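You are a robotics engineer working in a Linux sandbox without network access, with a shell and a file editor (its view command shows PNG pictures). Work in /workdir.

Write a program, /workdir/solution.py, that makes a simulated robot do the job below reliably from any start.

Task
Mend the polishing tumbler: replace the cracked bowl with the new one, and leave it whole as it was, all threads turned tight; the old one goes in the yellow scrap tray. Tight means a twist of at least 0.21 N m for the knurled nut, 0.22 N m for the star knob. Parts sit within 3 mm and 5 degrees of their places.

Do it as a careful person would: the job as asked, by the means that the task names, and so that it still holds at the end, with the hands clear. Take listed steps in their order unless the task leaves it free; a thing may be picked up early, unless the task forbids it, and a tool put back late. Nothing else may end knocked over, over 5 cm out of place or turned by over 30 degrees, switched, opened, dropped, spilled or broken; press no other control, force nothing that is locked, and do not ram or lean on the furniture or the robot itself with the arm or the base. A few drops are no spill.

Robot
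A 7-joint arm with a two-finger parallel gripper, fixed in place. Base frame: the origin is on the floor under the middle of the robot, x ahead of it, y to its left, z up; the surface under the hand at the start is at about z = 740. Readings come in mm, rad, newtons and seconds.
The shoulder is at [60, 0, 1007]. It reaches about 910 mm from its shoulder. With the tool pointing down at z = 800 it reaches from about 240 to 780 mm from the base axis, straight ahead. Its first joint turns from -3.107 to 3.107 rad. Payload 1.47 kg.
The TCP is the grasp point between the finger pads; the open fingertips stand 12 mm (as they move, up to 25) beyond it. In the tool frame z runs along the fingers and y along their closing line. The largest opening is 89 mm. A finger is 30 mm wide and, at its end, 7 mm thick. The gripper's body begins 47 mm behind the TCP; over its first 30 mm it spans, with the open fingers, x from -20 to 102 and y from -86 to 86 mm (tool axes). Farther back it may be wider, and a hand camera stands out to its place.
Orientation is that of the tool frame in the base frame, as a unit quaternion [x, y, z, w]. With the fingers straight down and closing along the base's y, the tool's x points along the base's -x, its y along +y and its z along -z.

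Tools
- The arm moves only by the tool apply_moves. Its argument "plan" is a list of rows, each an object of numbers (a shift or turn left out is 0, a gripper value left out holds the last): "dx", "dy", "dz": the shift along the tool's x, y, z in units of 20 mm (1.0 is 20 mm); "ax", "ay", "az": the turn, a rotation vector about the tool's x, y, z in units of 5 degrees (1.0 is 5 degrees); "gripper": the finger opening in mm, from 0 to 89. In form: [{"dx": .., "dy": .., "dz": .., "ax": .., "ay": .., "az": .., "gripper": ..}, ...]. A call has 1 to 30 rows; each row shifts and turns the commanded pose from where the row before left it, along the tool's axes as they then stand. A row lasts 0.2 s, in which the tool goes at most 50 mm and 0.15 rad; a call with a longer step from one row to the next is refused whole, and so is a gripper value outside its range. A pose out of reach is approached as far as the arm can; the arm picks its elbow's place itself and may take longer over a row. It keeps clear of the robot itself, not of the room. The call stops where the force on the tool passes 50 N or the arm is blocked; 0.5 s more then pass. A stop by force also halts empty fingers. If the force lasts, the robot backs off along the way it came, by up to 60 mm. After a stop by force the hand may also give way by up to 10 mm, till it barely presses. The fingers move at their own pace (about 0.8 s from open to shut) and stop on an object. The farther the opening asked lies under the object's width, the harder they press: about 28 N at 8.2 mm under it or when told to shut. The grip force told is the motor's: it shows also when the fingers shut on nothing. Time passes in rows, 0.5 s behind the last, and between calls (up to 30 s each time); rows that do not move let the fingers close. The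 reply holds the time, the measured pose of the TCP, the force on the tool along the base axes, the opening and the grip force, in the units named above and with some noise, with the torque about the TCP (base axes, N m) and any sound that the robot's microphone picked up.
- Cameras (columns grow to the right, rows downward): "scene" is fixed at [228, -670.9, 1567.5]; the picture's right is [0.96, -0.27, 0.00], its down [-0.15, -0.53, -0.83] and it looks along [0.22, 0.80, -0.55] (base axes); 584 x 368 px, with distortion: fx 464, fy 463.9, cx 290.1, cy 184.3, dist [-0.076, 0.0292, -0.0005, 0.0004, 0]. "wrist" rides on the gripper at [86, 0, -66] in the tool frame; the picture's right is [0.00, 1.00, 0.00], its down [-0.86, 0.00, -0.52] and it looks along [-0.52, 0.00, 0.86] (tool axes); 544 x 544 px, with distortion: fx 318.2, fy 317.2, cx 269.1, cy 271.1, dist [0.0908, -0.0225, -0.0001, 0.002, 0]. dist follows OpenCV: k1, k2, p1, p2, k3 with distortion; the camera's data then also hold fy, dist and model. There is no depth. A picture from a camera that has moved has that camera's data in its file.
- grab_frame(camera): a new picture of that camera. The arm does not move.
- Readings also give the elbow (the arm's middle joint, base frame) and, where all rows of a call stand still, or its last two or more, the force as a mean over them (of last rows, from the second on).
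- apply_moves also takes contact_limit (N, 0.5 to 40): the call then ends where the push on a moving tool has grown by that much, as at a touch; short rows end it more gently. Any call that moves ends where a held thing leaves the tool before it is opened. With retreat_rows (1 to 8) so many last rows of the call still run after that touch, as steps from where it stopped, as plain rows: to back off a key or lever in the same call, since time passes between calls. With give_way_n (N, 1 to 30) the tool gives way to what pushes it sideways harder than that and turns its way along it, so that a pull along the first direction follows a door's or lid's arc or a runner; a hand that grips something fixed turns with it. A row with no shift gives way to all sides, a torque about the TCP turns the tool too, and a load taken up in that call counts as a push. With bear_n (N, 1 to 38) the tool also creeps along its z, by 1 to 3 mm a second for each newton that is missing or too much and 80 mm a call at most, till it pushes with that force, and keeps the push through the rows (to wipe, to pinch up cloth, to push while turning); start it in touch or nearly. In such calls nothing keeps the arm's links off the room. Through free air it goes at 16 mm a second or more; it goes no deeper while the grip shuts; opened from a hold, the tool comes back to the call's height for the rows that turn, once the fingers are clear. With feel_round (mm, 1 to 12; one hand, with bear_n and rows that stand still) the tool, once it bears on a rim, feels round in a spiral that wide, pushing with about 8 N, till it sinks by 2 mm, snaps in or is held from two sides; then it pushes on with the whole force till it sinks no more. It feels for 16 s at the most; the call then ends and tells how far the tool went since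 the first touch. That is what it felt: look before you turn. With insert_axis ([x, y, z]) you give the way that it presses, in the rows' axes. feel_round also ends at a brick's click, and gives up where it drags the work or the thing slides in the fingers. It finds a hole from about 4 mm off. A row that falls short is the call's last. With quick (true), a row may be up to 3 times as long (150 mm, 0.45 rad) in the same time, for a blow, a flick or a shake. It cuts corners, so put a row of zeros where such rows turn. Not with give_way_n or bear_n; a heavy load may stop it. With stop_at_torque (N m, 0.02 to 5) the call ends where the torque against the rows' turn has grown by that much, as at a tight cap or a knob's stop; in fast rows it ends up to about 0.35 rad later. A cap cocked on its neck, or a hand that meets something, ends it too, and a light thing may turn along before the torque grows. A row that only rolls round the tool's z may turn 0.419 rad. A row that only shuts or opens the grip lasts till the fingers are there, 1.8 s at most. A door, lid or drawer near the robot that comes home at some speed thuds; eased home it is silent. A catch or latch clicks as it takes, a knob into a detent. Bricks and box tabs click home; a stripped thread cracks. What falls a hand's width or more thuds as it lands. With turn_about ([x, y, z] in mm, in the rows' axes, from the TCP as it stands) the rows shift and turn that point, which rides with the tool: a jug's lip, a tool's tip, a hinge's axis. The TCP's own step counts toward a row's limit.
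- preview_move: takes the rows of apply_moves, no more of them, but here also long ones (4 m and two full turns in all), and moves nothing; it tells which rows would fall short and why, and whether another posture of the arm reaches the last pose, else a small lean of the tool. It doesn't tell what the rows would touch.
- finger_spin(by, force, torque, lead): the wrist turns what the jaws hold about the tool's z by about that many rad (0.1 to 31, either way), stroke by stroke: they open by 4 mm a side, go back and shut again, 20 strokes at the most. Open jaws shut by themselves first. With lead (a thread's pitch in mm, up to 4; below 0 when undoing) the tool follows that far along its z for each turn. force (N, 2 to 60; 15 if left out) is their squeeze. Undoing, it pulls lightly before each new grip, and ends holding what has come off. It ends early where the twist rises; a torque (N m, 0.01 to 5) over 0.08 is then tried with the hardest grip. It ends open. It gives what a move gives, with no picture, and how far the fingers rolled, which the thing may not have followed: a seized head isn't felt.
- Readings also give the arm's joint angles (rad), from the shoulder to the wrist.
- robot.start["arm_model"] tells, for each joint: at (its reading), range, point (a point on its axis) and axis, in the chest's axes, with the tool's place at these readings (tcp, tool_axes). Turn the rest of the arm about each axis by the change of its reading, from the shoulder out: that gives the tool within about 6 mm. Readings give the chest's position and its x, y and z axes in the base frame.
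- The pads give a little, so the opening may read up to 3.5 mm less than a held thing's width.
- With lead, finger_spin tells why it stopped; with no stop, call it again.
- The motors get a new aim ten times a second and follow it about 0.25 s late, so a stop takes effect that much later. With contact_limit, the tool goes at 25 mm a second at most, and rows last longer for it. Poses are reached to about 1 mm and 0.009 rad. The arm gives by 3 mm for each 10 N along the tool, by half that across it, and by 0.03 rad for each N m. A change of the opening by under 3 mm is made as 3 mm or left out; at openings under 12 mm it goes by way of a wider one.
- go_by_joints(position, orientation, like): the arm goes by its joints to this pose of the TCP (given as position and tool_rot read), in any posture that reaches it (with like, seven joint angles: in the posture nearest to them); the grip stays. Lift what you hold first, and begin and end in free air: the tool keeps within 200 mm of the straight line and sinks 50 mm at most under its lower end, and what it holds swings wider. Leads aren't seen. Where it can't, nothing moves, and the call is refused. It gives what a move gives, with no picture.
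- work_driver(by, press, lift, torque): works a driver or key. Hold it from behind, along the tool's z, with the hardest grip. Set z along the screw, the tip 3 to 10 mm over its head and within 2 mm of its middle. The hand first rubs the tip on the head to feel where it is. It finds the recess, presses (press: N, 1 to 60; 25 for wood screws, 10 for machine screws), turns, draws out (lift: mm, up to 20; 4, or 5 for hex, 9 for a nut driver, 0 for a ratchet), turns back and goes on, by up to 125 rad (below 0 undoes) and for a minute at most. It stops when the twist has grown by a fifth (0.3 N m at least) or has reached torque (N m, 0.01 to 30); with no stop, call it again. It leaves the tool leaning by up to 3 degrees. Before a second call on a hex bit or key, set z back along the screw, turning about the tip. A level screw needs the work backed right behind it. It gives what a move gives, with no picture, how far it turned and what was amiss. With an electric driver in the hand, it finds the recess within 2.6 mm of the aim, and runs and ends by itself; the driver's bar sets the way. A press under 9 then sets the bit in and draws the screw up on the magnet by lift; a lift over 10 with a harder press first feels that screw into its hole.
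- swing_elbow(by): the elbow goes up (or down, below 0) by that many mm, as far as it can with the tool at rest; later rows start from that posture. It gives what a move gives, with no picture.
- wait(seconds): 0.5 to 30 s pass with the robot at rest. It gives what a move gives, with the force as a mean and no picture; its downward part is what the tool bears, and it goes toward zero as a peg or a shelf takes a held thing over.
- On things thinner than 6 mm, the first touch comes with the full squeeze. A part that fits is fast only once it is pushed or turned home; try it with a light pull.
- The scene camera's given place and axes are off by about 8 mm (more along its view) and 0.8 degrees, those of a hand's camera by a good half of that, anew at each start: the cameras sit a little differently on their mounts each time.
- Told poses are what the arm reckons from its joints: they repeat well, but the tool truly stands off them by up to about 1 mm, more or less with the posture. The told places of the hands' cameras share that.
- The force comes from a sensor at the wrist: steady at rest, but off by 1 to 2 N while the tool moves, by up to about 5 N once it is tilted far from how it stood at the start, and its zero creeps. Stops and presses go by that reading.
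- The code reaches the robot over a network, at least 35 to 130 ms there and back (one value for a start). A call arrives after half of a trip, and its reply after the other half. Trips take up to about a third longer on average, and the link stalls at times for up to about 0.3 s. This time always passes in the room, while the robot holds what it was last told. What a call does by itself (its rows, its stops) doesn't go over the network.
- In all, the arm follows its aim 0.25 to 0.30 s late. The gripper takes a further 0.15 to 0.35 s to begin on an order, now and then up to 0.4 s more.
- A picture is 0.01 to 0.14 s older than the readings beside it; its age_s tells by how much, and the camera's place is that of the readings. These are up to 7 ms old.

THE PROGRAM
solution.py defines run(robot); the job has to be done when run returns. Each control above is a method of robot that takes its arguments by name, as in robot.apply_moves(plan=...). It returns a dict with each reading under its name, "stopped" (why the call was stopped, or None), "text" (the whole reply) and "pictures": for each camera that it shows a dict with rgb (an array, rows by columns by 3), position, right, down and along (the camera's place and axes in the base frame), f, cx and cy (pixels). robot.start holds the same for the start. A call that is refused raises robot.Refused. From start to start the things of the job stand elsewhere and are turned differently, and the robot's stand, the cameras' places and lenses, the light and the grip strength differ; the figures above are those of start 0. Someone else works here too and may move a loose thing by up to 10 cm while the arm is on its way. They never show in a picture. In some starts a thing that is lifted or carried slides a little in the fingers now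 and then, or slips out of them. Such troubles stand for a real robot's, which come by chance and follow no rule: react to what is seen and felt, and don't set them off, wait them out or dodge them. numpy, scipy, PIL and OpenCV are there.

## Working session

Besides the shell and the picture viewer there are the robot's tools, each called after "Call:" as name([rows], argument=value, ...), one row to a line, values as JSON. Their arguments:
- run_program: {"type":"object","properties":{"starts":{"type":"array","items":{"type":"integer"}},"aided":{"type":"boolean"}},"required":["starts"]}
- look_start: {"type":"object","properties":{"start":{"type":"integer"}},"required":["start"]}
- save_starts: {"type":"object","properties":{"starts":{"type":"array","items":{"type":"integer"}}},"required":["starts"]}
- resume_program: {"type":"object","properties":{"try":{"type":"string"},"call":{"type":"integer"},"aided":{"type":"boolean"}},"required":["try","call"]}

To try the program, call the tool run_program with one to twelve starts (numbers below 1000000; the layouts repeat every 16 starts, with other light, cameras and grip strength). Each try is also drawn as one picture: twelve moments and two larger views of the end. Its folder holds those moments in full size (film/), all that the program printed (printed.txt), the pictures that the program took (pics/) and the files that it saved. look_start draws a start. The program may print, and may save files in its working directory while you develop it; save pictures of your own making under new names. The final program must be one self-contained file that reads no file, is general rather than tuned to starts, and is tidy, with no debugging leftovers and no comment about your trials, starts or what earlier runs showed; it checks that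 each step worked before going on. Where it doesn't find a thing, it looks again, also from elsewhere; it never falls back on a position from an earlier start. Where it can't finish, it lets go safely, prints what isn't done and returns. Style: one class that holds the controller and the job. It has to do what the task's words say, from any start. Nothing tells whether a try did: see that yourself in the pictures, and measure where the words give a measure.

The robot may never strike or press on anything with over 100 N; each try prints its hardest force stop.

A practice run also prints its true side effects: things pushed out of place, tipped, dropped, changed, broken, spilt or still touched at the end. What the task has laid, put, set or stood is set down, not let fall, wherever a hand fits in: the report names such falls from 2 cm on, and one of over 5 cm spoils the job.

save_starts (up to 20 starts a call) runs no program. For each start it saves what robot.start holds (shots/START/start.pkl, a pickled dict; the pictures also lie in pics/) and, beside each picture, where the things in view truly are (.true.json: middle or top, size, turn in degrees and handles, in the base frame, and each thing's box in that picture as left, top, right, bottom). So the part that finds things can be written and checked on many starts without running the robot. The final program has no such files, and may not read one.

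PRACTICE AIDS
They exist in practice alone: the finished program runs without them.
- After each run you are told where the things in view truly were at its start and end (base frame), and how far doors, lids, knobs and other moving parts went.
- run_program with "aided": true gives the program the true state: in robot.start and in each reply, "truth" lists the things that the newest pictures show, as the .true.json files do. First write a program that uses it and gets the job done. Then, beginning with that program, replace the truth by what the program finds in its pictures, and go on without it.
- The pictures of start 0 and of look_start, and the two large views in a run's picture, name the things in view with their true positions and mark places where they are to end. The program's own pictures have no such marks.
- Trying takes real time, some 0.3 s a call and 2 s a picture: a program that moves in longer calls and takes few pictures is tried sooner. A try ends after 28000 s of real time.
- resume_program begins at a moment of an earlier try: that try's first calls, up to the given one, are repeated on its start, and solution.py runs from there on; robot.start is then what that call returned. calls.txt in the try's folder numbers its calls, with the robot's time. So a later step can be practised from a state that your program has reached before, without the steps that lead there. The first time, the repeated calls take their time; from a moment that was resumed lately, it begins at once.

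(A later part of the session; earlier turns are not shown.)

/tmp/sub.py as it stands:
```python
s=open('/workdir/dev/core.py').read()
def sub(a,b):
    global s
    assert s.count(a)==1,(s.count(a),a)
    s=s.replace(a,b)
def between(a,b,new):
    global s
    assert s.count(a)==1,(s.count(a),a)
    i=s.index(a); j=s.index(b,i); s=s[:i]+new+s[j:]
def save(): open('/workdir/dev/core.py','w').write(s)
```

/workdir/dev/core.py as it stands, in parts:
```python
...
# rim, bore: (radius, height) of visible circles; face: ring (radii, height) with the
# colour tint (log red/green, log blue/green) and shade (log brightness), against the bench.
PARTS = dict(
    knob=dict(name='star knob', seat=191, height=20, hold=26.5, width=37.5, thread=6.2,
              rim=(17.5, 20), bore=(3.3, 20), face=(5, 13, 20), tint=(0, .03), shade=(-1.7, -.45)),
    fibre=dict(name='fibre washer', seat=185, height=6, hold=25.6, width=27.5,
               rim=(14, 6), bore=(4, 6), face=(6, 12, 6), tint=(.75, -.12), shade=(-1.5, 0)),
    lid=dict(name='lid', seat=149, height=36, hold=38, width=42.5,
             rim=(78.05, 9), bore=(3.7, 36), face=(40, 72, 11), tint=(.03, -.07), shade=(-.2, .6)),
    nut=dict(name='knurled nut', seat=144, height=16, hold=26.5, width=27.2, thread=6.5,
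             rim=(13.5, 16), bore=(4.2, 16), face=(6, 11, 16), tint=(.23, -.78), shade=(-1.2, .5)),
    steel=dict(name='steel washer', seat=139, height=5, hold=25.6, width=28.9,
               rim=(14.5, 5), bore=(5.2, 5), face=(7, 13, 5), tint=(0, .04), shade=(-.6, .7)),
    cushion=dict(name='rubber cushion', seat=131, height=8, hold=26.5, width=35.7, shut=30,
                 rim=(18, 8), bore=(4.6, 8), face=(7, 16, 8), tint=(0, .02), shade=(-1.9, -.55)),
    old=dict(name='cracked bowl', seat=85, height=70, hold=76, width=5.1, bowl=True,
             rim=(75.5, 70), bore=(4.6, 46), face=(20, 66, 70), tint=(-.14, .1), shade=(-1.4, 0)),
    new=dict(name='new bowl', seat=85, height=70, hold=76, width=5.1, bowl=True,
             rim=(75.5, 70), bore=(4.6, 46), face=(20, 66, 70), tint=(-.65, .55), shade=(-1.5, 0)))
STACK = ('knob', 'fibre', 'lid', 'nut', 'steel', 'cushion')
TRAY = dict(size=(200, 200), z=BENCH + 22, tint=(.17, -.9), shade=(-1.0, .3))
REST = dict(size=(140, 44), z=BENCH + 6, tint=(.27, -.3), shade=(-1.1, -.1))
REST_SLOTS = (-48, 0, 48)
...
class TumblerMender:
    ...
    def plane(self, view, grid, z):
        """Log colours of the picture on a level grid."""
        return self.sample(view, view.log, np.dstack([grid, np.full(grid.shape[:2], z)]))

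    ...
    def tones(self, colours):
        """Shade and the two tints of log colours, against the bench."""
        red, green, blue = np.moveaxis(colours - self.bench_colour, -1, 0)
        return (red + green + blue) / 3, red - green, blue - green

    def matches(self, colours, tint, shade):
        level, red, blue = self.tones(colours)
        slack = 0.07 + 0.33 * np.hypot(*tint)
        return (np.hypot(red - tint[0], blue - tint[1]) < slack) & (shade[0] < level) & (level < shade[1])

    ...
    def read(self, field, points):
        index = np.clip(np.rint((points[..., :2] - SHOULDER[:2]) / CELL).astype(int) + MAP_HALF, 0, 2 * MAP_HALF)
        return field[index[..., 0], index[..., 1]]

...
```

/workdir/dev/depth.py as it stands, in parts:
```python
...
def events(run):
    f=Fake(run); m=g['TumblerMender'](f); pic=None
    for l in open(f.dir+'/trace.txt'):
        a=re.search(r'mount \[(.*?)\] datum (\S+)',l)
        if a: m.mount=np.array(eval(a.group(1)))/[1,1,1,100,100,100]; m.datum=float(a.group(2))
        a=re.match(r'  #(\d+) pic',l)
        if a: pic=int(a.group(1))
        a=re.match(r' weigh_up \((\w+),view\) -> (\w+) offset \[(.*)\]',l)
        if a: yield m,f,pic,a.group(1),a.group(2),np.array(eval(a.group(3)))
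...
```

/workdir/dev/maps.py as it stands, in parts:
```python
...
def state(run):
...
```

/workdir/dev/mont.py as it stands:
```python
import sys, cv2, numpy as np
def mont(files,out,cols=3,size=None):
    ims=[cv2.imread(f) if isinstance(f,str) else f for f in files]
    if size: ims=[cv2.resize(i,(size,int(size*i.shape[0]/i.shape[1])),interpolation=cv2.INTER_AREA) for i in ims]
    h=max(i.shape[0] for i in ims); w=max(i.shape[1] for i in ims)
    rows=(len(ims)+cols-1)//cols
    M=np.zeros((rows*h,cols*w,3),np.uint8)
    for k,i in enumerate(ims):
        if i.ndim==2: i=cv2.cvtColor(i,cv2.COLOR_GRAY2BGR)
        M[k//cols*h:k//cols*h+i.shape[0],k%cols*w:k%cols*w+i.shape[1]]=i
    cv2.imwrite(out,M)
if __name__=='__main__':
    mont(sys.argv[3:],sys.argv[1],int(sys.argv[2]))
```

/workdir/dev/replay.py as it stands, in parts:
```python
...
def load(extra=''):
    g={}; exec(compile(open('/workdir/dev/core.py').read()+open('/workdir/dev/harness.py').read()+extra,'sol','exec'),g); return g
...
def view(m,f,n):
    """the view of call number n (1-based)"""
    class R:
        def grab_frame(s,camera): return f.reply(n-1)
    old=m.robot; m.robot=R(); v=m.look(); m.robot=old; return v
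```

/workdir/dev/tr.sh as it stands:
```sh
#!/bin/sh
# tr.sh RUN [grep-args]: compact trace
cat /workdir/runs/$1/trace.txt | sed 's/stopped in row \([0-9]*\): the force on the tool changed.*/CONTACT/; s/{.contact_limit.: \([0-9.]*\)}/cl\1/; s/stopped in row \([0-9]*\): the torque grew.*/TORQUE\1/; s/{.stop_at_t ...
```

```bash
cd /workdir; sed -n 309,485p /tmp/t.txt | cut -c1-165 | grep -v 'go_by\|^ feel' | head -150; ls runs/025_start55; cat runs/025_start55/*.txt | grep -i "slip" | head
```

```text
== transfer (cushion,put_on)
  #191 apply1  t418.1 p[370.2,365.3,996.8] F[-0.1,0.4,-0.3] Tz-0.01 g48.0 j7 1.567  
 choose (cushion,[340.0,258.5,753.0],(([0.0,0.0,-26.5],0.00)),(-2.10,-1.95 -> {score=38.90 foot=[340.0,258.5,753.0] point=[340.0,258.5,779.5] room=21.63 roll=2.10 ti
  #192 apply11  t421.0 p[340.1,258.6,860.6] F[-0.2,0.0,-0.5] Tz-0.01 g48.0 j7 2.084  
  #193 pic
 spot (view,cushion,[340.0,258.5,753.0],30) -> {foot=[340.19,256.92,753.0] score=0.95} 
  #194 apply1  t422.0 p[340.0,257.3,858.5] F[0.0,0.3,-0.4] Tz0.0 g48.0 j7 2.08  
  #196 apply2 cl4.0 t426.7 p[340.0,257.3,780.9] F[-0.2,0.3,-0.3] Tz0.0 g48.0 j7 2.114  
  #197 apply1  t428.6 p[340.1,257.4,780.9] F[-0.2,0.4,-0.4] Tz0.0 g33.6 j7 2.114  
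  #198 apply1  t429.4 p[339.9,257.0,795.2] F[-0.1,0.6,-0.1] Tz0.0 g33.6 j7 2.103  
  #199 apply23  t434.8 p[419.1,421.9,1013.7] F[0.0,0.4,-0.4] Tz0.01 g33.6 j7 0.044  
  #200 pic
 spot (view,new,[418.8,421.56,825.0],120) -> {foot=[419.32,421.63,825.0] score=0.56} 
 follow_stud (view) -> None axis [418.08,421.55]
 spot (view,cushion,[419.1,421.9,986.24],10) -> {foot=[419.68,422.33,986.24] score=0.58} 
 weigh_up (cushion,view) -> None offset [0.7,-0.16,-26.5]
  #201 apply1  t436.0 p[417.5,420.7,981.8] F[-0.2,0.3,-0.5] Tz0.0 g33.6 j7 0.049  
  #203 apply2 cl5.0 t438.1 p[417.5,421.0,962.9] F[-0.1,0.4,-0.4] Tz-0.01 g29.6 j7 0.052 stopped in row 1: the held thing left the tool; the commande 
!! put_on: LookupError('the rubber cushion slipped from the fingers')
  #204 apply1  t439.6 p[417.5,420.9,962.9] F[-0.1,0.2,-0.3] Tz0.0 g47.6 j7 0.052  
  #205 apply6  t441.5 p[376.9,373.3,1017.2] F[0.1,0.3,-0.2] Tz0.0 g47.6 j7 -0.047  
  #206 apply1  t443.0 p[377.2,373.6,1017.1] F[0.0,0.3,-0.5] Tz-0.01 g88.4 j7 -0.047  
  #207 pic
 spot (view,new,[418.08,421.55,825.0],120) -> None 
 spot (view,cushion,[418.08,421.55,871.0],5) -> {foot=[418.09,421.79,871.0] score=0.94} 
 search (cushion) -> None 
  #208 apply1  t444.6 p[377.2,373.6,1017.1] F[0.0,0.4,-0.5] Tz-0.01 g47.6 j7 -0.047  
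  #209 apply3  t445.8 p[418.1,421.4,997.8] F[-0.1,0.5,0.0] Tz0.0 g47.6 j7 0.045  
  #210 pic
 spot (view,new,[418.08,421.55,825.0],120) -> {foot=[419.06,420.03,825.0] score=0.69} 
 follow_stud (view) -> None axis [418.3,421.75]
  #211 apply3  t447.4 p[414.5,416.6,989.2] F[-0.1,0.2,-0.5] Tz0.0 g47.6 j7 0.012  
  #213 apply3 cl4.0 t452.5 p[414.0,416.7,897.6] F[0.0,0.2,-0.6] Tz-0.01 g47.6 j7 0.052  
  #214 apply1  t453.9 p[414.2,416.7,897.8] F[0.1,0.3,-0.5] Tz0.0 g34.8 j7 0.052  
  #215 apply1  t454.8 p[414.1,416.7,897.8] F[0.0,0.2,-0.5] Tz-0.01 g34.8 j7 0.052  
  #216 apply2 cl5.0 t458.7 p[414.1,416.4,980.3] F[0.0,0.2,-0.6] Tz-0.01 g34.8 j7 0.016  
 slide (979.67,4) -> True 
  #217 apply3  t460.3 p[414.1,416.7,1012.8] F[-0.1,0.1,-0.7] Tz-0.01 g34.8 j7 0.009  
  #218 pic
 spot (view,new,[418.3,421.75,825.0],120) -> None 
  #219 apply3  t461.8 p[413.7,416.4,1012.4] F[0.1,0.4,-0.8] Tz-0.01 g34.8 j7 0.009  
  #220 pic
 spot (view,new,[418.3,421.75,825.0],120) -> None 
  #221 apply3  t463.3 p[413.8,416.5,1012.4] F[0.0,0.3,-0.6] Tz-0.01 g34.8 j7 0.009  
  #222 pic
 spot (view,new,[418.3,421.75,825.0],120) -> None 
 choose (cushion,[[340.0,258.5,753.0]],(([6.25,0.0,-25.67],0.26))) -> {score=27.05 foot=[340.0,258.5,753.0] point=[338.57,264.58,778.67] room=21.63 roll=2.10 tilt=0.
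  #223 apply22  t469.0 p[338.5,265.0,860.0] F[-0.4,0.0,-0.4] Tz0.0 g34.8 j7 2.37  
  #224 pic
 bowl_was_moved (view) -> False 
 spot (view,cushion,[339.93,258.92,833.36],10) -> {foot=[339.82,257.26,833.36] score=0.64} 
 weigh_up (cushion,view) -> None offset [7.84,-0.49,-25.67]
  #225 apply1  t470.0 p[338.6,265.8,849.7] F[-0.2,0.3,-0.4] Tz0.0 g34.8 j7 2.388  
  #226 apply2 cl4.0 t472.8 p[338.8,266.5,794.3] F[-0.4,0.4,-0.3] Tz0.0 g34.8 j7 2.489  
  #227 apply1 cl3.0 t474.4 p[338.9,266.4,779.4] F[-0.6,0.8,0.7] Tz0.0 g34.8 j7 2.519 CONTACT
  #228 apply2  t476.0 p[338.8,266.3,779.4] F[-0.3,0.4,-0.2] Tz0.0 g47.2 j7 2.519  
  #229 apply2  t477.1 p[338.3,266.5,824.9] F[-0.3,0.4,-0.3] Tz-0.01 g47.2 j7 2.431  
!! put_on: LookupError('the rubber cushion did not go on the stud')
  #230 apply1  t478.0 p[338.4,266.1,824.5] F[-0.3,0.4,-0.4] Tz-0.01 g47.2 j7 2.431  
  #231 apply25  t483.6 p[377.4,374.5,1017.5] F[0.0,0.3,-0.6] Tz0.0 g47.2 j7 -0.021  
  #232 apply1  t485.2 p[377.5,373.7,1017.5] F[0.1,0.2,-0.6] Tz0.01 g88.4 j7 -0.023  
  #233 pic
 spot (view,new,[418.3,421.75,825.0],120) -> {foot=[419.54,420.8,825.0] score=0.63} 
 spot (view,cushion,[418.3,421.75,871.0],5) -> None 
  #234 apply5  t487.2 p[293.6,215.9,1016.8] F[0.0,0.3,-0.8] Tz-0.01 g88.4 j7 -0.014  
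  #235 apply1  t488.1 p[293.5,215.7,1016.7] F[0.0,0.3,-0.8] Tz-0.02 g88.4 j7 -0.014  
  #236 pic
 spot (view,cushion,[340.0,258.5,740.0],150) -> {foot=[340.6,259.95,740.0] score=0.91} 
 patch (view,cushion,[340.0,258.5,740.0],150) -> {foot=[341.27,260.04,740.0] score=0.76 heading=None} 
  #237 apply1  t489.2 p[294.2,216.6,1016.8] F[-0.1,0.2,-0.7] Tz-0.01 g88.4 j7 -0.014  
  #238 apply1  t490.1 p[294.1,216.5,1016.8] F[0.0,0.2,-0.6] Tz-0.01 g88.4 j7 -0.014  
  #239 pic
 spot (view,cushion,[340.6,259.95,753.0],25) -> {foot=[340.9,259.96,753.0] score=0.83} 
 patch (view,cushion,[340.6,259.95,753.0],25) -> {foot=[341.58,259.97,753.0] score=0.74 heading=None} 
 search (cushion) -> None 
  #240 apply1  t492.1 p[294.9,217.3,1016.8] F[0.1,0.2,-0.6] Tz-0.01 g47.6 j7 -0.014  
 choose (cushion,[340.9,259.96,753.0],(([0.0,0.0,-26.5],0.00),([0.74,0.0,-> {score=38.90 foot=[340.9,259.96,753.0] point=[340.9,259.96,779.5] room=21.63 roll=2.10 ti
  #241 apply26  t498.1 p[340.7,260.2,860.6] F[0.1,0.3,-0.4] Tz-0.01 g47.6 j7 1.997  
  #242 pic
 spot (view,cushion,[340.9,259.96,753.0],30) -> {foot=[341.05,259.02,753.0] score=0.95} 
  #243 apply1  t499.1 p[341.0,258.7,858.8] F[-0.2,0.3,-0.5] Tz0.0 g47.6 j7 2.002  
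  #245 apply2 cl4.0 t503.7 p[340.6,258.9,780.3] F[-0.2,0.1,-0.5] Tz-0.01 g47.6 j7 2.185  
  #246 apply1  t505.1 p[340.6,258.9,780.6] F[-0.3,0.2,-0.5] Tz0.0 g34.0 j7 2.185  
  #247 apply1  t506.0 p[341.0,259.3,795.6] F[-0.1,0.2,-0.8] Tz-0.01 g34.0 j7 2.136  
 choose (cushion,arr,(([0.0,0.0,-26.5],0.00)),arr) -> {score=96.40 foot=[438.0,594.0,740.0] point=[438.0,594.0,766.5] room=20.12 roll=-1.20 tilt=0.00 offset=[0.0,0.0
  #248 apply30  t513.1 p[425.7,551.9,936.8] F[-0.3,0.1,-0.7] Tz0.0 g34.0 j7 -0.552  
  #249 apply6  t514.9 p[438.2,593.9,847.5] F[-0.2,0.4,-0.7] Tz-0.01 g34.0 j7 -0.979  
  #250 pic
 bowl_was_moved (view) -> False 
  #251 apply1  t515.8 p[438.3,594.0,837.8] F[-0.3,0.3,-0.3] Tz0.0 g34.0 j7 -0.974  
  #252 apply2 cl4.0 t518.7 p[438.2,593.6,781.9] F[-0.1,0.3,-0.5] Tz0.01 g34.0 j7 -0.956  
  #253 apply1 cl3.0 t520.3 p[438.2,593.4,767.6] F[-0.6,0.2,0.1] Tz-0.01 g34.0 j7 -0.955 CONTACT
  #254 apply2  t521.7 p[438.2,593.4,767.6] F[-0.3,0.1,-0.5] Tz-0.01 g47.2 j7 -0.955  
  #255 apply2  t522.7 p[437.7,594.3,812.6] F[-0.4,0.2,-0.7] Tz0.0 g47.2 j7 -0.969  
 set_upright (cushion) -> None 
  #256 apply1  t523.6 p[438.1,594.1,812.8] F[-0.2,0.2,-0.7] Tz0.0 g47.2 j7 -0.97  
 choose (cushion,[438.0,594.0,740.0],(([0.0,0.0,-26.5],0.00)),(-2.10,-1.95 -> {score=39.80 foot=[438.0,594.0,740.0] point=[438.0,594.0,766.5] room=20.12 roll=-1.20 t
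  #257 apply12  t526.8 p[438.8,593.8,848.0] F[0.0,0.3,0.1] Tz-0.02 g47.2 j7 -0.986  
  #258 pic
 spot (view,cushion,[438.0,594.0,740.0],30) -> {foot=[437.56,592.67,740.0] score=0.75} 
  #259 apply1  t527.8 p[438.1,592.8,845.4] F[-0.3,0.3,-0.3] Tz-0.01 g47.2 j7 -0.979  
  #261 apply2 cl4.0 t532.4 p[437.9,593.0,767.5] F[-0.2,0.3,-0.4] Tz0.0 g47.2 j7 -0.956  
  #262 apply1  t533.8 p[437.7,592.8,767.8] F[0.0,0.5,-0.2] Tz-0.01 g33.6 j7 -0.956  
  #263 apply1  t534.7 p[438.0,592.5,781.6] F[-0.3,0.2,-1.1] Tz-0.01 g33.6 j7 -0.96  
  #264 apply19  t538.2 p[425.2,480.9,959.6] F[-0.2,0.2,-0.5] Tz-0.01 g28.8 j7 -0.204 stopped in row 13: the held thing left the tool; the command heard: thud
!! put_on: LookupError('the rubber cushion slipped from the fingers')
  #265 apply1  t539.7 p[425.2,480.9,959.6] F[-0.1,0.3,-0.6] Tz-0.01 g47.6 j7 -0.204  
  #266 apply10  t542.6 p[377.9,372.8,1016.7] F[0.1,0.2,-0.6] Tz-0.01 g47.6 j7 -0.148  
  #267 apply1  t544.0 p[377.9,373.0,1016.7] F[0.1,0.2,-0.6] Tz-0.01 g88.8 j7 -0.148  
  #268 pic
 spot (view,new,[418.3,421.75,825.0],120) -> {foot=[419.63,420.85,825.0] score=0.63} 
 spot (view,cushion,[418.3,421.75,871.0],5) -> None 
  #269 apply2  t545.4 p[386.9,430.7,1016.5] F[-0.2,0.1,-0.7] Tz-0.01 g88.8 j7 0.005  
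  #270 apply1  t546.2 p[386.9,430.4,1016.7] F[0.0,0.2,-0.5] Tz-0.01 g88.8 j7 0.003  
  #271 pic
 spot (view,cushion,[425.2,480.9,740.0],150) -> {foot=[431.92,592.85,740.0] score=0.78} 
 patch (view,cushion,[425.2,480.9,740.0],150) -> {foot=[432.09,591.71,740.0] score=0.82 heading=None} 
  #272 apply3  t548.1 p[398.8,538.5,1015.8] F[0.0,0.3,-0.8] Tz-0.02 g88.8 j7 0.213  
  #273 apply1  t548.9 p[399.1,538.2,1016.6] F[0.0,0.2,-0.6] Tz-0.01 g88.8 j7 0.213  
  #274 pic
 spot (view,cushion,[432.09,591.71,740.0],25) -> {foot=[431.58,593.28,740.0] score=0.94} 
 patch (view,cushion,[432.09,591.71,740.0],25) -> {foot=[431.62,593.05,740.0] score=0.77 heading=None} 
 search (cushion) -> None 
  #275 apply1  t550.9 p[399.0,538.3,1016.6] F[0.0,0.2,-0.6] Tz-0.02 g47.2 j7 0.213  
 choose (cushion,[431.58,593.28,740.0],(([0.0,0.0,-26.5],0.00),([0.74,0.0 -> {score=39.80 foot=[431.58,593.28,740.0] point=[431.58,593.28,766.5] room=23.43 roll=-1.2
  #276 apply18  t555.5 p[431.0,592.3,846.2] F[-0.3,0.4,-0.7] Tz-0.01 g47.2 j7 -0.965  
  #277 pic
 spot (view,cushion,[431.58,593.28,740.0],30) -> {foot=[430.7,593.18,740.0] score=0.72} 
  #278 apply1  t556.5 p[430.7,592.9,844.4] F[-0.1,0.3,-0.6] Tz-0.01 g47.2 j7 -0.963  
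  #280 apply2 cl4.0 t561.1 p[430.9,592.6,767.2] F[-0.2,0.3,-0.4] Tz0.0 g47.2 j7 -0.941  
  #281 apply1  t562.6 p[430.1,593.4,767.5] F[-0.1,0.3,-0.4] Tz-0.01 g33.6 j7 -0.941  
  #282 apply1  t563.6 p[430.6,593.8,782.5] F[0.0,0.5,-0.4] Tz-0.01 g33.6 j7 -0.946  
 choose (cushion,arr,(([0.0,0.0,-26.5],0.00)),arr) -> {score=96.45 foot=[426.0,594.0,740.0] point=[426.0,594.0,766.5] room=27.66 roll=-1.20 tilt=0.00 offset=[0.0,0.0
  #283 apply4  t565.5 p[425.9,594.0,847.7] F[-0.1,0.3,-0.7] Tz-0.01 g33.6 j7 -0.965  
  #284 pic
 bowl_was_moved (view) -> False 
  #285 apply1  t566.5 p[425.6,594.0,837.3] F[0.1,0.4,-0.8] Tz-0.01 g33.6 j7 -0.962  
  #286 apply2 cl4.0 t569.4 p[425.8,594.2,782.3] F[0.0,0.3,-0.5] Tz0.0 g33.6 j7 -0.946  
  #287 apply1 cl3.0 t571.0 p[426.2,594.1,767.4] F[-0.1,0.3,-0.2] Tz0.0 g33.6 j7 -0.944 CONTACT
  #288 apply2  t572.2 p[426.2,594.1,767.4] F[0.1,0.4,-0.6] Tz0.0 g47.2 j7 -0.944  
  #289 apply2  t573.2 p[425.5,594.1,812.7] F[-0.2,0.4,-0.6] Tz0.0 g47.2 j7 -0.956  
 set_upright (cushion) -> None 
  #290 apply1  t574.1 p[425.7,594.0,812.4] F[-0.1,0.4,-0.6] Tz-0.01 g47.2 j7 -0.956  
 choose (cushion,[426.0,594.0,740.0],(([0.0,0.0,-26.5],0.00)),(-2.10,-1.95 -> {score=40.25 foot=[426.0,594.0,740.0] point=[426.0,594.0,766.5] room=21.00 roll=0.75 ti
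  #291 apply17  t578.5 p[425.4,593.8,846.9] F[-0.4,0.5,-0.9] Tz0.0 g47.2 j7 0.911  
  #292 pic
 spot (view,cushion,[426.0,594.0,740.0],30) -> {foot=[426.83,593.77,740.0] score=0.77} 
  #293 apply1  t579.5 p[426.3,593.8,845.1] F[-0.4,0.4,-0.6] Tz-0.01 g47.2 j7 0.909  
  #295 apply2 cl4.0 t584.1 p[426.9,593.8,767.9] F[-0.1,0.4,-0.5] Tz0.0 g47.2 j7 0.923  
  #296 apply1  t585.3 p[426.7,593.7,767.7] F[-0.2,0.4,-0.3] Tz0.0 g34.4 j7 0.925  
calls.pkl
calls.txt
film
film.png
pics
printed.txt
solution.py
trace.txt
the lid slipped from the fingers; looking for it again
the rubber cushion slipped from the fingers; looking for it again
the rubber cushion slipped from the fingers; looking for it again
the steel washer slipped from the fingers; looking for it again
the knurled nut slipped from the fingers; looking for it again
!! take_off: LookupError('the lid slipped from the fingers')
!! put_on: LookupError('the rubber cushion slipped from the fingers')
!! put_on: LookupError('the rubber cushion slipped from the fingers')
!! put_on: LookupError('the steel washer slipped from the fingers')
!! put_on: LookupError('the knurled nut slipped from the fingers')
```

```bash
cd /workdir/dev; cat pic.py | head -30; cat replay.py; python3 pic.py /tmp/a.png 4 0.7 025_start55:200 025_start55:207 025_start55:218 025_start55:233
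```

```text
"""pic.py OUT COLS SCALE run:call[:x0,y0,x1,y1] ..."""
import sys; sys.path.insert(0,'/workdir/dev')
from replay import *
from mont import mont
ims=[]
for a in sys.argv[4:]:
    p=a.split(':'); f=Fake(p[0]); im=cv2.imread(f.file[int(p[1])-1])
    if len(p)>2: x0,y0,x1,y1=map(int,p[2].split(',')); im=im[y0:y1,x0:x1]
    s=float(sys.argv[3]); ims.append(cv2.resize(im,None,fx=s,fy=s,interpolation=cv2.INTER_CUBIC if s>1 else cv2.INTER_AREA))
mont(ims,sys.argv[1],int(sys.argv[2]))
import pickle, cv2, sys, glob, numpy as np
class End(BaseException): pass
class Fake:
    class Refused(Exception): pass
    def __init__(s,run,upto=None):
        s.dir=glob.glob(f'/workdir/runs/{run}')[0]; d=pickle.load(open(s.dir+'/calls.pkl','rb')); s.start=d['start']; s.calls=d['calls']; s.n=0; s.upto=upto
        s.pics=sorted(f for f in glob.glob(s.dir+'/pics/*_wrist.png') if not f.endswith('/000_wrist.png')); s.pics.sort(key=lambda f:int(f.split('/')[-1].split('_')[0]))
        idx=[i for i,c in enumerate(s.calls) if c[0]=='grab_frame' and c[1]['camera']=='wrist']; s.file=dict(zip(idx,s.pics[-len(idx):]))
    def reply(s,i):
        r=s.calls[i][2]
        if isinstance(r,str): raise s.Refused(r)
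        if i in s.file: r=dict(r); r['pictures']={'wrist':dict(r['pictures']['wrist'],rgb=cv2.imread(s.file[i])[...,::-1])}
        return r
    def __getattr__(s,name):
        def call(**kw):
            if s.n>=len(s.calls) or s.calls[s.n][0]!=name or (s.upto and s.n>=s.upto): raise End(f'at {s.n}: {name}')
            s.n+=1; return s.reply(s.n-1)
        return call
def load(extra=''):
    g={}; exec(compile(open('/workdir/dev/core.py').read()+open('/workdir/dev/harness.py').read()+extra,'sol','exec'),g); return g
def replay(run,upto=None):
    g=load(); lines=[]; f=Fake(run,upto); spy,m=g['traced'](f,lines)
    try: m.mend()
    except End as e: lines.append(str(e))
    return m,f,lines,g
def view(m,f,n):
    """the view of call number n (1-based)"""
    class R:
        def grab_frame(s,camera): return f.reply(n-1)
    old=m.robot; m.robot=R(); v=m.look(); m.robot=old; return v
```

View /tmp/a.png

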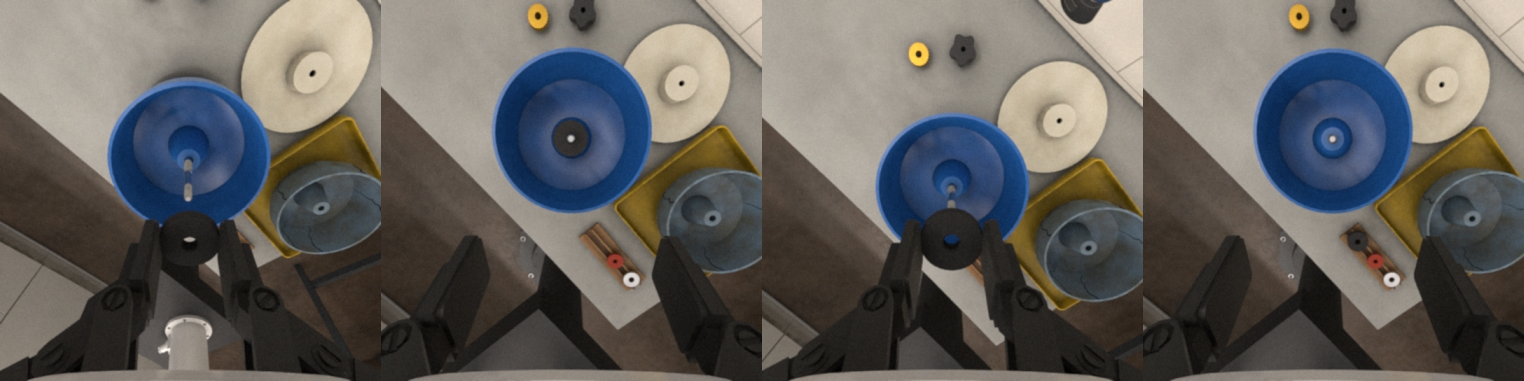

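```bash
cd /workdir/dev; cat maps.py | head -40; cat > /tmp/facestat.py <<'E'
import sys; sys.path.insert(0,'/workdir/dev')
from replay import *
import re,glob,os
from maps import state
g=load()
for d in sorted(glob.glob('/workdir/runs/025_*')+glob.glob('/workdir/runs/020_*')):
    run=os.path.basename(d)
    L=open(d+'/trace.txt').read().split('\n'); last=None; out={}
    for l in L:
        mm=re.match(r' spot \(view,(\w+),\[[^\]]*\],(\d+)\) -> (None|.*score=([\d.]+))',l.replace(', ',','))
        if mm:
            key=mm.group(1)+('' if mm.group(2) not in('120',) else '@T')
            if mm.group(2) in ('500','700','600','150','130','5','40','65'): continue
            out.setdefault(key,[]).append(float(mm.group(4) or 0))
    print(run,' '.join(f'{k}:{min(v):.2f}' for k,v in sorted(out.items())))
E
python3 /tmp/facestat.py
```

```text
"""cache of surveyed states"""
import sys,io,contextlib,os; sys.path.insert(0,'/workdir/dev')
from replay import *
KEYS=('mount','datum','axis','bench_colour','tray','rest','bare','outside','votes')
def state(run):
    p=f'/tmp/state_{run}.pkl'
    if not os.path.exists(p):
        with contextlib.redirect_stdout(io.StringIO()): m,f,lines,g=replay(run,24)
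        pickle.dump(({k:getattr(m,k) for k in KEYS},m.parts['new'].at),open(p,'wb'))
    d,at=pickle.load(open(p,'rb')); g=load(); f=Fake(run); m=g['TumblerMender'](f)
    for k,v in d.items(): setattr(m,k,v)
    m.parts['new'].at=at
    return m,f,g
020_start32 cushion:0.63 fibre:0.75 knob:0.98 lid:0.93 lid@T:0.81 new:0.46 new@T:0.55 nut:0.81 old@T:0.63 steel:0.89
020_start33 cushion:0.64 fibre:0.66 knob:0.98 lid:0.95 lid@T:0.58 new:0.47 new@T:0.42 nut:0.81 old@T:0.60 steel:0.69
020_start34 cushion:0.69 fibre:0.73 knob:0.99 lid@T:0.77 new:0.62 new@T:0.60 nut:0.86 old@T:0.62 steel:0.00
020_start35 cushion:0.70 fibre:0.75 knob:0.99 lid:0.93 lid@T:0.48 new:0.44 new@T:0.60 nut:0.82 old@T:0.59 steel:0.81
020_start36 knob:0.98 lid@T:0.83
020_start37 cushion:0.66 fibre:0.65 knob:0.99 lid:0.96 lid@T:0.73 new:0.58 new@T:0.61 nut:0.85 old@T:0.65 steel:0.72
020_start38 cushion:0.54 fibre:0.64 knob:0.97 lid:0.93 lid@T:0.70 new:0.51 new@T:0.48 nut:0.76 old@T:0.59 steel:0.71
020_start39 
020_start40 cushion:0.67 fibre:0.72 knob:0.97 lid:0.94 lid@T:0.66 new:0.43 new@T:0.52 nut:0.87 old@T:0.62 steel:0.90
020_start41 cushion:0.59 fibre:0.64 knob:0.98 lid:0.93 lid@T:0.66 new:0.50 new@T:0.52 nut:0.80 old@T:0.55 steel:0.59
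020_start42 cushion:0.54 fibre:0.63 knob:0.96 lid:0.82 lid@T:0.62 new:0.45 new@T:0.46 nut:0.84 old@T:0.61 steel:0.74
020_start43 cushion:0.76 fibre:0.75 knob:0.99 lid:0.95 lid@T:0.64 new:0.56 new@T:0.53 nut:0.85 old@T:0.66 steel:0.64
025_start48 knob:0.97 lid@T:0.75
025_start49 cushion:0.00 fibre:0.74 knob:0.98 lid@T:0.75 new:0.42 new@T:0.52 nut:0.82 old:0.53 old@T:0.58 steel:0.85
025_start50 cushion:0.62 fibre:0.73 knob:0.99 lid@T:0.83 new:0.58 new@T:0.59 nut:0.00 old@T:0.68 steel:0.81
025_start51 cushion:0.72 fibre:0.73 knob:0.98 lid@T:0.77 new:0.51 new@T:0.53 nut:0.00 old@T:0.59 steel:0.86
025_start52 fibre:0.66 knob:0.93 lid:0.86 lid@T:0.75 nut:0.82 old@T:0.60 steel:0.97
025_start53 knob:0.44 lid@T:0.75
025_start54 cushion:0.75 fibre:0.95 knob:0.99 lid@T:0.78 new:0.49 nut:0.73 old:0.60 old@T:0.61 steel:0.80
025_start55 cushion:0.55 fibre:0.59 knob:0.96 lid:0.96 lid@T:0.66 new:0.52 new@T:0.00 nut:0.83 old@T:0.66 steel:0.79
025_start56 cushion:0.64 fibre:0.72 knob:0.98 lid@T:0.78 new:0.43 new@T:0.51 nut:0.00 old@T:0.59 steel:0.58
025_start57 knob:0.98 lid@T:0.86
025_start60 cushion:0.76 fibre:0.73 knob:0.98 lid@T:0.77 new:0.43 new@T:0.59 nut:0.80 old@T:0.64 steel:0.89
025_start63 cushion:0.72 fibre:0.70 knob:0.98 lid@T:0.78 new:0.48 new@T:0.55 nut:0.00 old:0.50 old@T:0.68 steel:0.93
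```

```bash
cd /workdir/dev; cat > /tmp/facestat2.py <<'E'
import sys; sys.path.insert(0,'/workdir/dev')
from replay import *
import re,glob,os
from maps import state
import matplotlib
E
python3 -c "import matplotlib" 2>&1; cat > /tmp/facestat2.py <<'E'
import sys; sys.path.insert(0,'/workdir/dev')
from replay import *
import re,glob,os,pickle
from maps import state
data=[]
for d in sorted(glob.glob('/workdir/runs/025_*')+glob.glob('/workdir/runs/020_*')):
    run=os.path.basename(d)
    try: m,f,g=state(run)
    except Exception as e: print(run,e); continue
    L=open(d+'/trace.txt').read().split('\n'); last=None
    for l in L:
        mm=re.match(r'  #(\d+) pic',l)
        if mm: last=int(mm.group(1))
        mm=re.match(r' spot \(view,(\w+),\[([^\]]*)\],(\d+)\) -> (None|{foot=\[([^\]]*)\] score=([\d.]+))',l.replace(', ',','))
        if mm and last>24 and mm.group(3) in('120','30','10','130'):
            if mm.group(4)=='None' and mm.group(3)!='120': continue
            part=m.parts[mm.group(1)]; foot=np.array(eval(mm.group(5) or mm.group(2)))
            v=view(m,f,last); step=part.rim[0]/30
            grid=m.grid(foot,part.rim[0],step); col=m.plane(v,grid,foot[2]+part.face[2])
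            r=np.linalg.norm(grid-foot[:2],axis=2); ring=(r>part.face[0])&(r<part.face[1])
            c=col[ring]; seen=np.isfinite(c[:,0]); c=c[seen]
            data.append((run,last,part.key,mm.group(3),seen.mean(),np.array(m.tones(c)).T,m.matches(c,part.tint,part.shade).mean()))
pickle.dump(data,open('/tmp/faces.pkl','wb'))
for key in m.parts:
    D=[d for d in data if d[2]==key]
    fr=np.array([d[6]*min(d[4]/max(d[4],.5),1) for d in D])
    print(key,len(D),'face pct',np.round(np.percentile(fr,[0,2,10,50,90]),2),[ (D[i][0],D[i][1],D[i][3]) for i in np.argsort(fr)[:3]])
    T=np.concatenate([d[5] for d in D])
    print('   ',[np.round(np.percentile(T[:,k],[3,15,50,85,97]),2).tolist() for k in range(3)])
E
time python3 /tmp/facestat2.py
```

```text
Traceback (most recent call last):
  File "<string>", line 1, in <module>
    import matplotlib
ModuleNotFoundError: No module named 'matplotlib'
knob 40 face pct [0.99 0.99 0.99 1.   1.  ] [('020_start42', 307, '10'), ('020_start38', 293, '10'), ('025_start63', 45, '10')]
    [[-1.4, -1.29, -0.99, -0.81, -0.66], [-0.02, -0.01, 0.0, 0.02, 0.04], [-0.02, 0.01, 0.03, 0.05, 0.06]]
fibre 39 face pct [1. 1. 1. 1. 1.] [('020_start40', 62, '10'), ('020_start32', 61, '10'), ('020_start32', 289, '10')]
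    [[-1.3, -1.17, -0.99, -0.55, -0.49], [0.6, 0.62, 0.67, 0.79, 0.81], [-0.13, -0.12, -0.09, -0.06, -0.05]]
lid 109 face pct [0.87 0.88 0.9  0.98 1.  ] [('020_start42', 292, '120'), ('020_start33', 272, '120'), ('020_start32', 27, '120')]
    [[-0.68, 0.12, 0.23, 0.31, 0.36], [0.01, 0.02, 0.03, 0.03, 0.04], [-0.08, -0.07, -0.06, -0.05, -0.04]]
nut 48 face pct [0.91 0.99 1.   1.   1.  ] [('025_start54', 144, '30'), ('020_start38', 104, '10'), ('025_start56', 306, '30')]
    [[-0.82, -0.7, -0.47, -0.09, 0.09], [0.18, 0.21, 0.24, 0.27, 0.3], [-0.91, -0.87, -0.82, -0.74, -0.7]]
steel 52 face pct [0.64 0.91 1.   1.   1.  ] [('020_start43', 210, '30'), ('025_start56', 249, '30'), ('020_start41', 119, '10')]
    [[-0.34, -0.14, 0.12, 0.32, 0.46], [-0.02, -0.01, -0.01, -0.0, 0.0], [0.03, 0.04, 0.05, 0.06, 0.07]]
cushion 65 face pct [0.96 0.98 1.   1.   1.  ] [('025_start50', 207, '30'), ('025_start55', 224, '10'), ('025_start55', 299, '10')]
    [[-1.53, -1.38, -1.14, -0.95, -0.9], [-0.02, -0.01, 0.01, 0.02, 0.03], [0.0, 0.02, 0.04, 0.05, 0.06]]
old 108 face pct [0.93 0.94 0.94 0.96 0.98] [('020_start42', 112, '120'), ('020_start34', 127, '120'), ('020_start33', 143, '120')]
    [[-1.11, -0.95, -0.74, -0.55, -0.43], [-0.17, -0.15, -0.11, -0.07, -0.04], [0.02, 0.06, 0.1, 0.13, 0.15]]
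new 115 face pct [0.53 0.55 0.66 0.71 0.88] [('020_start35', 46, '130'), ('020_start40', 46, '130'), ('020_start40', 104, '130')]
    [[-1.3, -1.15, -0.88, -0.52, -0.32], [-0.89, -0.86, -0.63, -0.22, -0.01], [0.06, 0.37, 0.55, 0.62, 0.64]]
real	1m8.904s
user	1m5.850s
sys	0m4.424s
```

```bash
cd /workdir/dev; cat > /tmp/f3.py <<'E'
import pickle,numpy as np
data=pickle.load(open('/tmp/faces.pkl','rb'))
D=[d for d in data if d[2]=='new']; O=[d for d in data if d[2]=='old']
T=np.concatenate([d[5] for d in D])
H,xe,ye=np.histogram2d(T[:,1],T[:,2],[np.arange(-1,.11,.1),np.arange(-.1,.81,.1)])
print(np.round(ye,1)); 
for x,h in zip(xe,H): print(f'{x:5.1f}',np.round(100*h/H.sum()).astype(int))
for c in ((-.65,.55,.35),(-.55,.5,.42),(-.55,.5,.45),(-.5,.5,.45),(-.52,.52,.44)):
    fr=lambda D:[np.mean((np.hypot(d[5][:,1]-c[0],d[5][:,2]-c[1])<c[2])&(d[5][:,0]>-1.5)&(d[5][:,0]<0)) for d in D]
    print(c,np.round(np.percentile(fr(D),[0,10,50]),2),np.round(np.max(fr(O)),2))
E
python3 /tmp/f3.py
```

```text
[-0.1  0.   0.1  0.2  0.3  0.4  0.5  0.6  0.7  0.8]
 -1.0 [0 0 0 0 0 0 0 2 0]
 -0.9 [ 0  0  0  0  0  0 12 26  0]
 -0.8 [0 0 0 0 0 0 4 5 0]
 -0.7 [0 0 0 0 0 0 1 0 0]
 -0.6 [0 0 0 0 0 0 2 0 0]
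 -0.5 [0 0 0 0 0 6 2 0 0]
 -0.4 [ 0  0  0  0  0 16  0  0  0]
 -0.3 [0 0 0 0 7 5 0 0 0]
 -0.2 [0 0 0 1 7 0 0 0 0]
 -0.1 [0 1 0 0 0 0 0 0 0]
 -0.0 [0 1 0 0 0 0 0 0 0]
(-0.65, 0.55, 0.35) [0.53 0.65 0.71] 0.0
(-0.55, 0.5, 0.42) [0.54 0.89 0.94] 0.0
(-0.55, 0.5, 0.45) [0.56 0.91 0.96] 0.0
(-0.5, 0.5, 0.45) [0.54 0.92 0.96] 0.0
(-0.52, 0.52, 0.44) [0.55 0.91 0.96] 0.0
```

```bash
cd /workdir; python3 - <<'E'
exec(open('/tmp/sub.py').read())
sub("tint=(0, .03), shade=(-1.7","tint=(0, .03, .08), shade=(-1.7")
sub("tint=(.75, -.12)","tint=(.72, -.1, .32)")
sub("tint=(.03, -.07)","tint=(.03, -.07, .1)")
sub("tint=(.23, -.78)","tint=(.23, -.78, .34)")
sub("tint=(0, .04)","tint=(0, .04, .08)")
sub("tint=(0, .02)","tint=(0, .03, .08)")
sub("tint=(-.14, .1)","tint=(-.13, .1, .13)")
sub("tint=(-.65, .55)","tint=(-.55, .5, .45)")
sub("tint=(.17, -.9)","tint=(.17, -.9, .37)")
sub("tint=(.27, -.3)","tint=(.27, -.3, .2)")
sub("""        slack = 0.07 + 0.33 * np.hypot(*tint)
        return (np.hypot(red - tint[0], blue - tint[1]) < slack) &""","""        return (np.hypot(red - tint[0], blue - tint[1]) < tint[2]) &""")
sub("""# colour tint (log red/green, log blue/green) and shade (log brightness), against the bench.""","""# colour tint (log red/green, log blue/green, tolerance) and shade (log brightness), against the bench.""")
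save()
E
for r in 48 53 57 52 51 54 50; do echo "#### $r"; cat runs/025_start$r/printed.txt | cut -c1-110; done; dev/tr.sh 025_start48 230 | tail -42 | grep -v 'go_by\|^ feel'
```

```text
#### 48
DROP knob #44 d147 z876
the star knob slipped from the fingers; looking for it again
the hand was stopped on its way to the star knob; looking for it again
Stopped: the star knob is out of reach. Not done: take off the star knob, take off the fibre washer, take off 
t 149.6 calls 71
#### 53
DROP knob #44 d103 z946
the star knob slipped from the fingers; looking for it again
Stopped: the star knob is out of reach. Not done: take off the star knob, take off the fibre washer, take off 
t 130.3 calls 57
#### 57
DROP knob #44 d147 z906
the star knob slipped from the fingers; looking for it again
Stopped: the star knob is out of reach. Not done: take off the star knob, take off the fibre washer, take off 
t 128.4 calls 57
#### 52
DROP knob #44 d169 z897
the star knob slipped from the fingers; looking for it again
DROP lid #96 d175 z963
the lid slipped from the fingers; looking for it again
DROP steel #158 d120 z944
the steel washer slipped from the fingers; looking for it again
Stopped: the steel washer is out of reach. Not done: take off the steel washer, take off the rubber cushion, s
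t 373.3 calls 171
#### 51
DROP cushion #186 d100 z945
the rubber cushion slipped from the fingers; looking for it again
the knurled nut was missed; looking for it again
DROP nut #272 d135 z917
the knurled nut slipped from the fingers; looking for it again
what looked like the knurled nut is something else; looking for it again
what looked like the knurled nut is something else; looking for it again
what looked like the knurled nut is something else; looking for it again
what looked like the knurled nut is something else; looking for it again
what looked like the knurled nut is something else; looking for it again
Stopped: the knurled nut could not be moved. Not done: fit the knurled nut, fit the lid, fit the fibre washer,
t 666.8 calls 359
#### 54
DROP fibre #60 d279 z846
the fibre washer slipped from the fingers; looking for it again
DROP nut #123 d148 z847
the knurled nut slipped from the fingers; looking for it again
the hand was stopped on its way to the knurled nut; looking for it again
DROP cushion #200 d207 z846
the rubber cushion slipped from the fingers; looking for it again
the rubber cushion was missed; looking for it again
the rubber cushion was missed; looking for it again
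the rubber cushion was missed; looking for it again
DROP old #293 d284 z967
the cracked bowl slipped from the fingers; looking for it again
Stopped: enough. Not done: fit the rubber cushion, fit the steel washer, fit the knurled nut, fit the lid, fit
t 660.8 calls 340
#### 50
DROP cushion #186 d60 z981
the rubber cushion slipped from the fingers; looking for it again
DROP nut #260 d121 z938
the knurled nut slipped from the fingers; looking for it again
what looked like the knurled nut is something else; looking for it again
Stopped: the knurled nut is out of reach. Not done: fit the knurled nut, fit the lid, fit the fibre washer, fi
t 608.3 calls 290
  #50 apply1  t119.7 p[565.8,396.5,1016.9] F[-0.1,-0.4,-0.5] Tz0.01 g88.9 j7 -0.099  
  #51 pic
 spot (view,knob,[615.1,435.7,740.0],150) -> {foot=[608.05,367.78,740.0] score=0.96} 
 patch (view,knob,[615.1,435.7,740.0],150) -> None 
  #52 apply2  t121.0 p[555.9,332.9,1017.3] F[-0.1,0.2,-0.1] Tz0.0 g88.9 j7 -0.073  
  #53 apply1  t121.8 p[556.0,333.2,1017.0] F[-0.1,0.2,-0.4] Tz0.0 g88.9 j7 -0.073  
  #54 pic
 spot (view,knob,[608.05,367.78,740.0],25) -> {foot=[608.08,367.64,740.0] score=0.97} 
 patch (view,knob,[608.05,367.78,740.0],25) -> None 
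 search (knob) -> None 
  #55 apply1  t123.5 p[556.0,333.2,1017.0] F[-0.2,0.1,-0.3] Tz0.01 g48.6 j7 -0.073  
 choose (knob,[608.08,367.64,740.0],(([0.0,0.0,-26.5],0.00),([4.17,0.0,- -> {score=-79.10 foot=[608.08,367.64,740.0] point=[614.31,361.68,770.76] room=-17.49 roll=-1.80 tilt=0.61 offset=[8.62,0.0,-30.76]} 
  #56 apply18  t128.0 p[593.5,348.0,997.3] F[-0.4,-0.9,-0.7] Tz-0.08 g48.6 j7 -1.955  
  #57 apply4 cl4.0 t131.8 p[603.3,354.9,926.8] F[0.0,-1.1,0.6] Tz-0.03 g49.0 j7 -2.03 CONTACT
  #58 apply1 cl8.0 t133.6 p[604.1,355.1,956.4] F[0.1,-1.0,-0.8] Tz-0.06 g48.6 j7 -1.979  
!! pick_up: LookupError('the hand was stopped on its way to the star knob')
  #59 apply1  t134.4 p[603.9,355.3,956.4] F[0.3,-1.2,-1.0] Tz-0.06 g48.6 j7 -1.979  
  #60 apply21  t139.2 p[458.2,296.6,1016.7] F[0.1,0.1,-0.3] Tz0.0 g48.6 j7 -0.014  
  #61 apply1  t140.6 p[458.4,296.9,1016.6] F[-0.1,0.1,-0.3] Tz-0.01 g88.9 j7 -0.016  
  #62 pic
 spot (view,lid,[508.18,335.37,889.0],120) -> {foot=[509.12,335.15,889.0] score=0.96} 
 spot (view,knob,[508.18,335.37,931.0],5) -> None 
 spot (view,knob,[508.18,335.37,900.0],65) -> None 
 patch (view,knob,[508.18,335.37,900.0],65) -> None 
  #63 apply3  t141.9 p[557.4,332.5,1016.4] F[0.4,-0.1,-0.5] Tz0.02 g88.9 j7 -0.017  
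  #64 apply1  t142.7 p[556.5,332.3,1016.3] F[0.1,-0.1,-0.3] Tz0.01 g88.9 j7 -0.017  
  #65 pic
 spot (view,knob,[608.08,367.64,740.0],150) -> {foot=[608.07,367.64,740.0] score=0.98} 
 patch (view,knob,[608.08,367.64,740.0],150) -> None 
  #66 apply1  t143.7 p[556.5,332.3,1016.4] F[-0.1,-0.4,-0.3] Tz0.02 g88.9 j7 -0.017  
  #67 apply1  t144.5 p[556.5,332.3,1016.3] F[-0.1,-0.4,-0.4] Tz0.02 g88.9 j7 -0.017  
  #68 pic
 spot (view,knob,[608.07,367.64,740.0],25) -> {foot=[608.07,367.67,740.0] score=0.98} 
 patch (view,knob,[608.07,367.64,740.0],25) -> None 
 search (knob) -> None 
  #69 apply1  t146.4 p[556.5,332.3,1016.3] F[-0.2,-0.4,-0.5] Tz0.02 g48.6 j7 -0.017  
 choose (knob,[608.07,367.67,740.0],(([0.0,0.0,-26.5],0.00),([4.17,0.0,- -> None 
!! pick_up: RuntimeError('the star knob is out of reach')
  #70 apply1  t147.8 p[556.5,332.3,1016.3] F[-0.1,-0.2,-0.3] Tz0.01 g62.7 j7 -0.017  
  #71 apply1 cl8.0 t149.6 p[556.2,332.0,1047.7] F[0.0,0.0,-0.6] Tz0.0 g62.7 j7 -0.016  
```

```bash
cd /workdir/dev; for r in 53 57 52 51 54; do echo "#### $r"; ./tr.sh 025_start$r 210 | grep -B7 '!! pick_up' | grep -v 'go_by\|^ feel\|apply' | tail -12; done; python3 pic.py /tmp/a.png 4 0.7 025_start48:54 025_start53:54 025_start57:54 025_start52:168
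```

```text
#### 53
  #54 pic
 spot (view,knob,[618.83,560.95,740.0],25) -> {foot=[628.15,567.09,740.0] score=0.44} 
 patch (view,knob,[618.83,560.95,740.0],25) -> {foot=[619.93,561.26,740.0] score=0.80 heading=2.99} 
 search (knob) -> None 
 choose (knob,[619.93,561.26,740.0],(([0.0,0.0,-26.5],0.00),([4.17,0.0,- -> None 
!! pick_up: RuntimeError('the star knob is out of reach')
#### 57
  #54 pic
 spot (view,knob,[499.99,523.15,740.0],25) -> {foot=[500.06,523.16,740.0] score=0.98} 
 patch (view,knob,[499.99,523.15,740.0],25) -> None 
 search (knob) -> None 
 choose (knob,[500.06,523.16,740.0],(([0.0,0.0,-26.5],0.00),([4.17,0.0,- -> None 
!! pick_up: RuntimeError('the star knob is out of reach')
#### 52
  #168 pic
 spot (view,steel,[475.06,224.11,740.0],25) -> {foot=[474.87,224.41,740.0] score=0.97} 
 patch (view,steel,[475.06,224.11,740.0],25) -> None 
 search (steel) -> None 
 choose (steel,[474.87,224.41,740.0],(([0.0,0.0,-25.6],0.00),([-3.52,0.0,-> None 
!! pick_up: RuntimeError('the steel washer is out of reach')
#### 51
  #247 pic
 spot (view,nut,[606.0,330.0,740.0],30) -> {foot=[607.65,331.41,740.0] score=0.87} 
!! pick_up: LookupError('the knurled nut was missed')
#### 54
--
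  #214 pic
 spot (view,cushion,[377.7,249.55,740.0],30) -> {foot=[378.51,249.09,740.0] score=0.81} 
!! pick_up: LookupError('the rubber cushion was missed')
--
  #233 pic
 spot (view,cushion,[377.24,248.69,740.0],30) -> {foot=[377.02,249.17,740.0] score=0.79} 
!! pick_up: LookupError('the rubber cushion was missed')
--
  #252 pic
 spot (view,cushion,[384.07,254.77,740.0],30) -> {foot=[384.5,255.17,740.0] score=0.76} 
!! pick_up: LookupError('the rubber cushion was missed')
```

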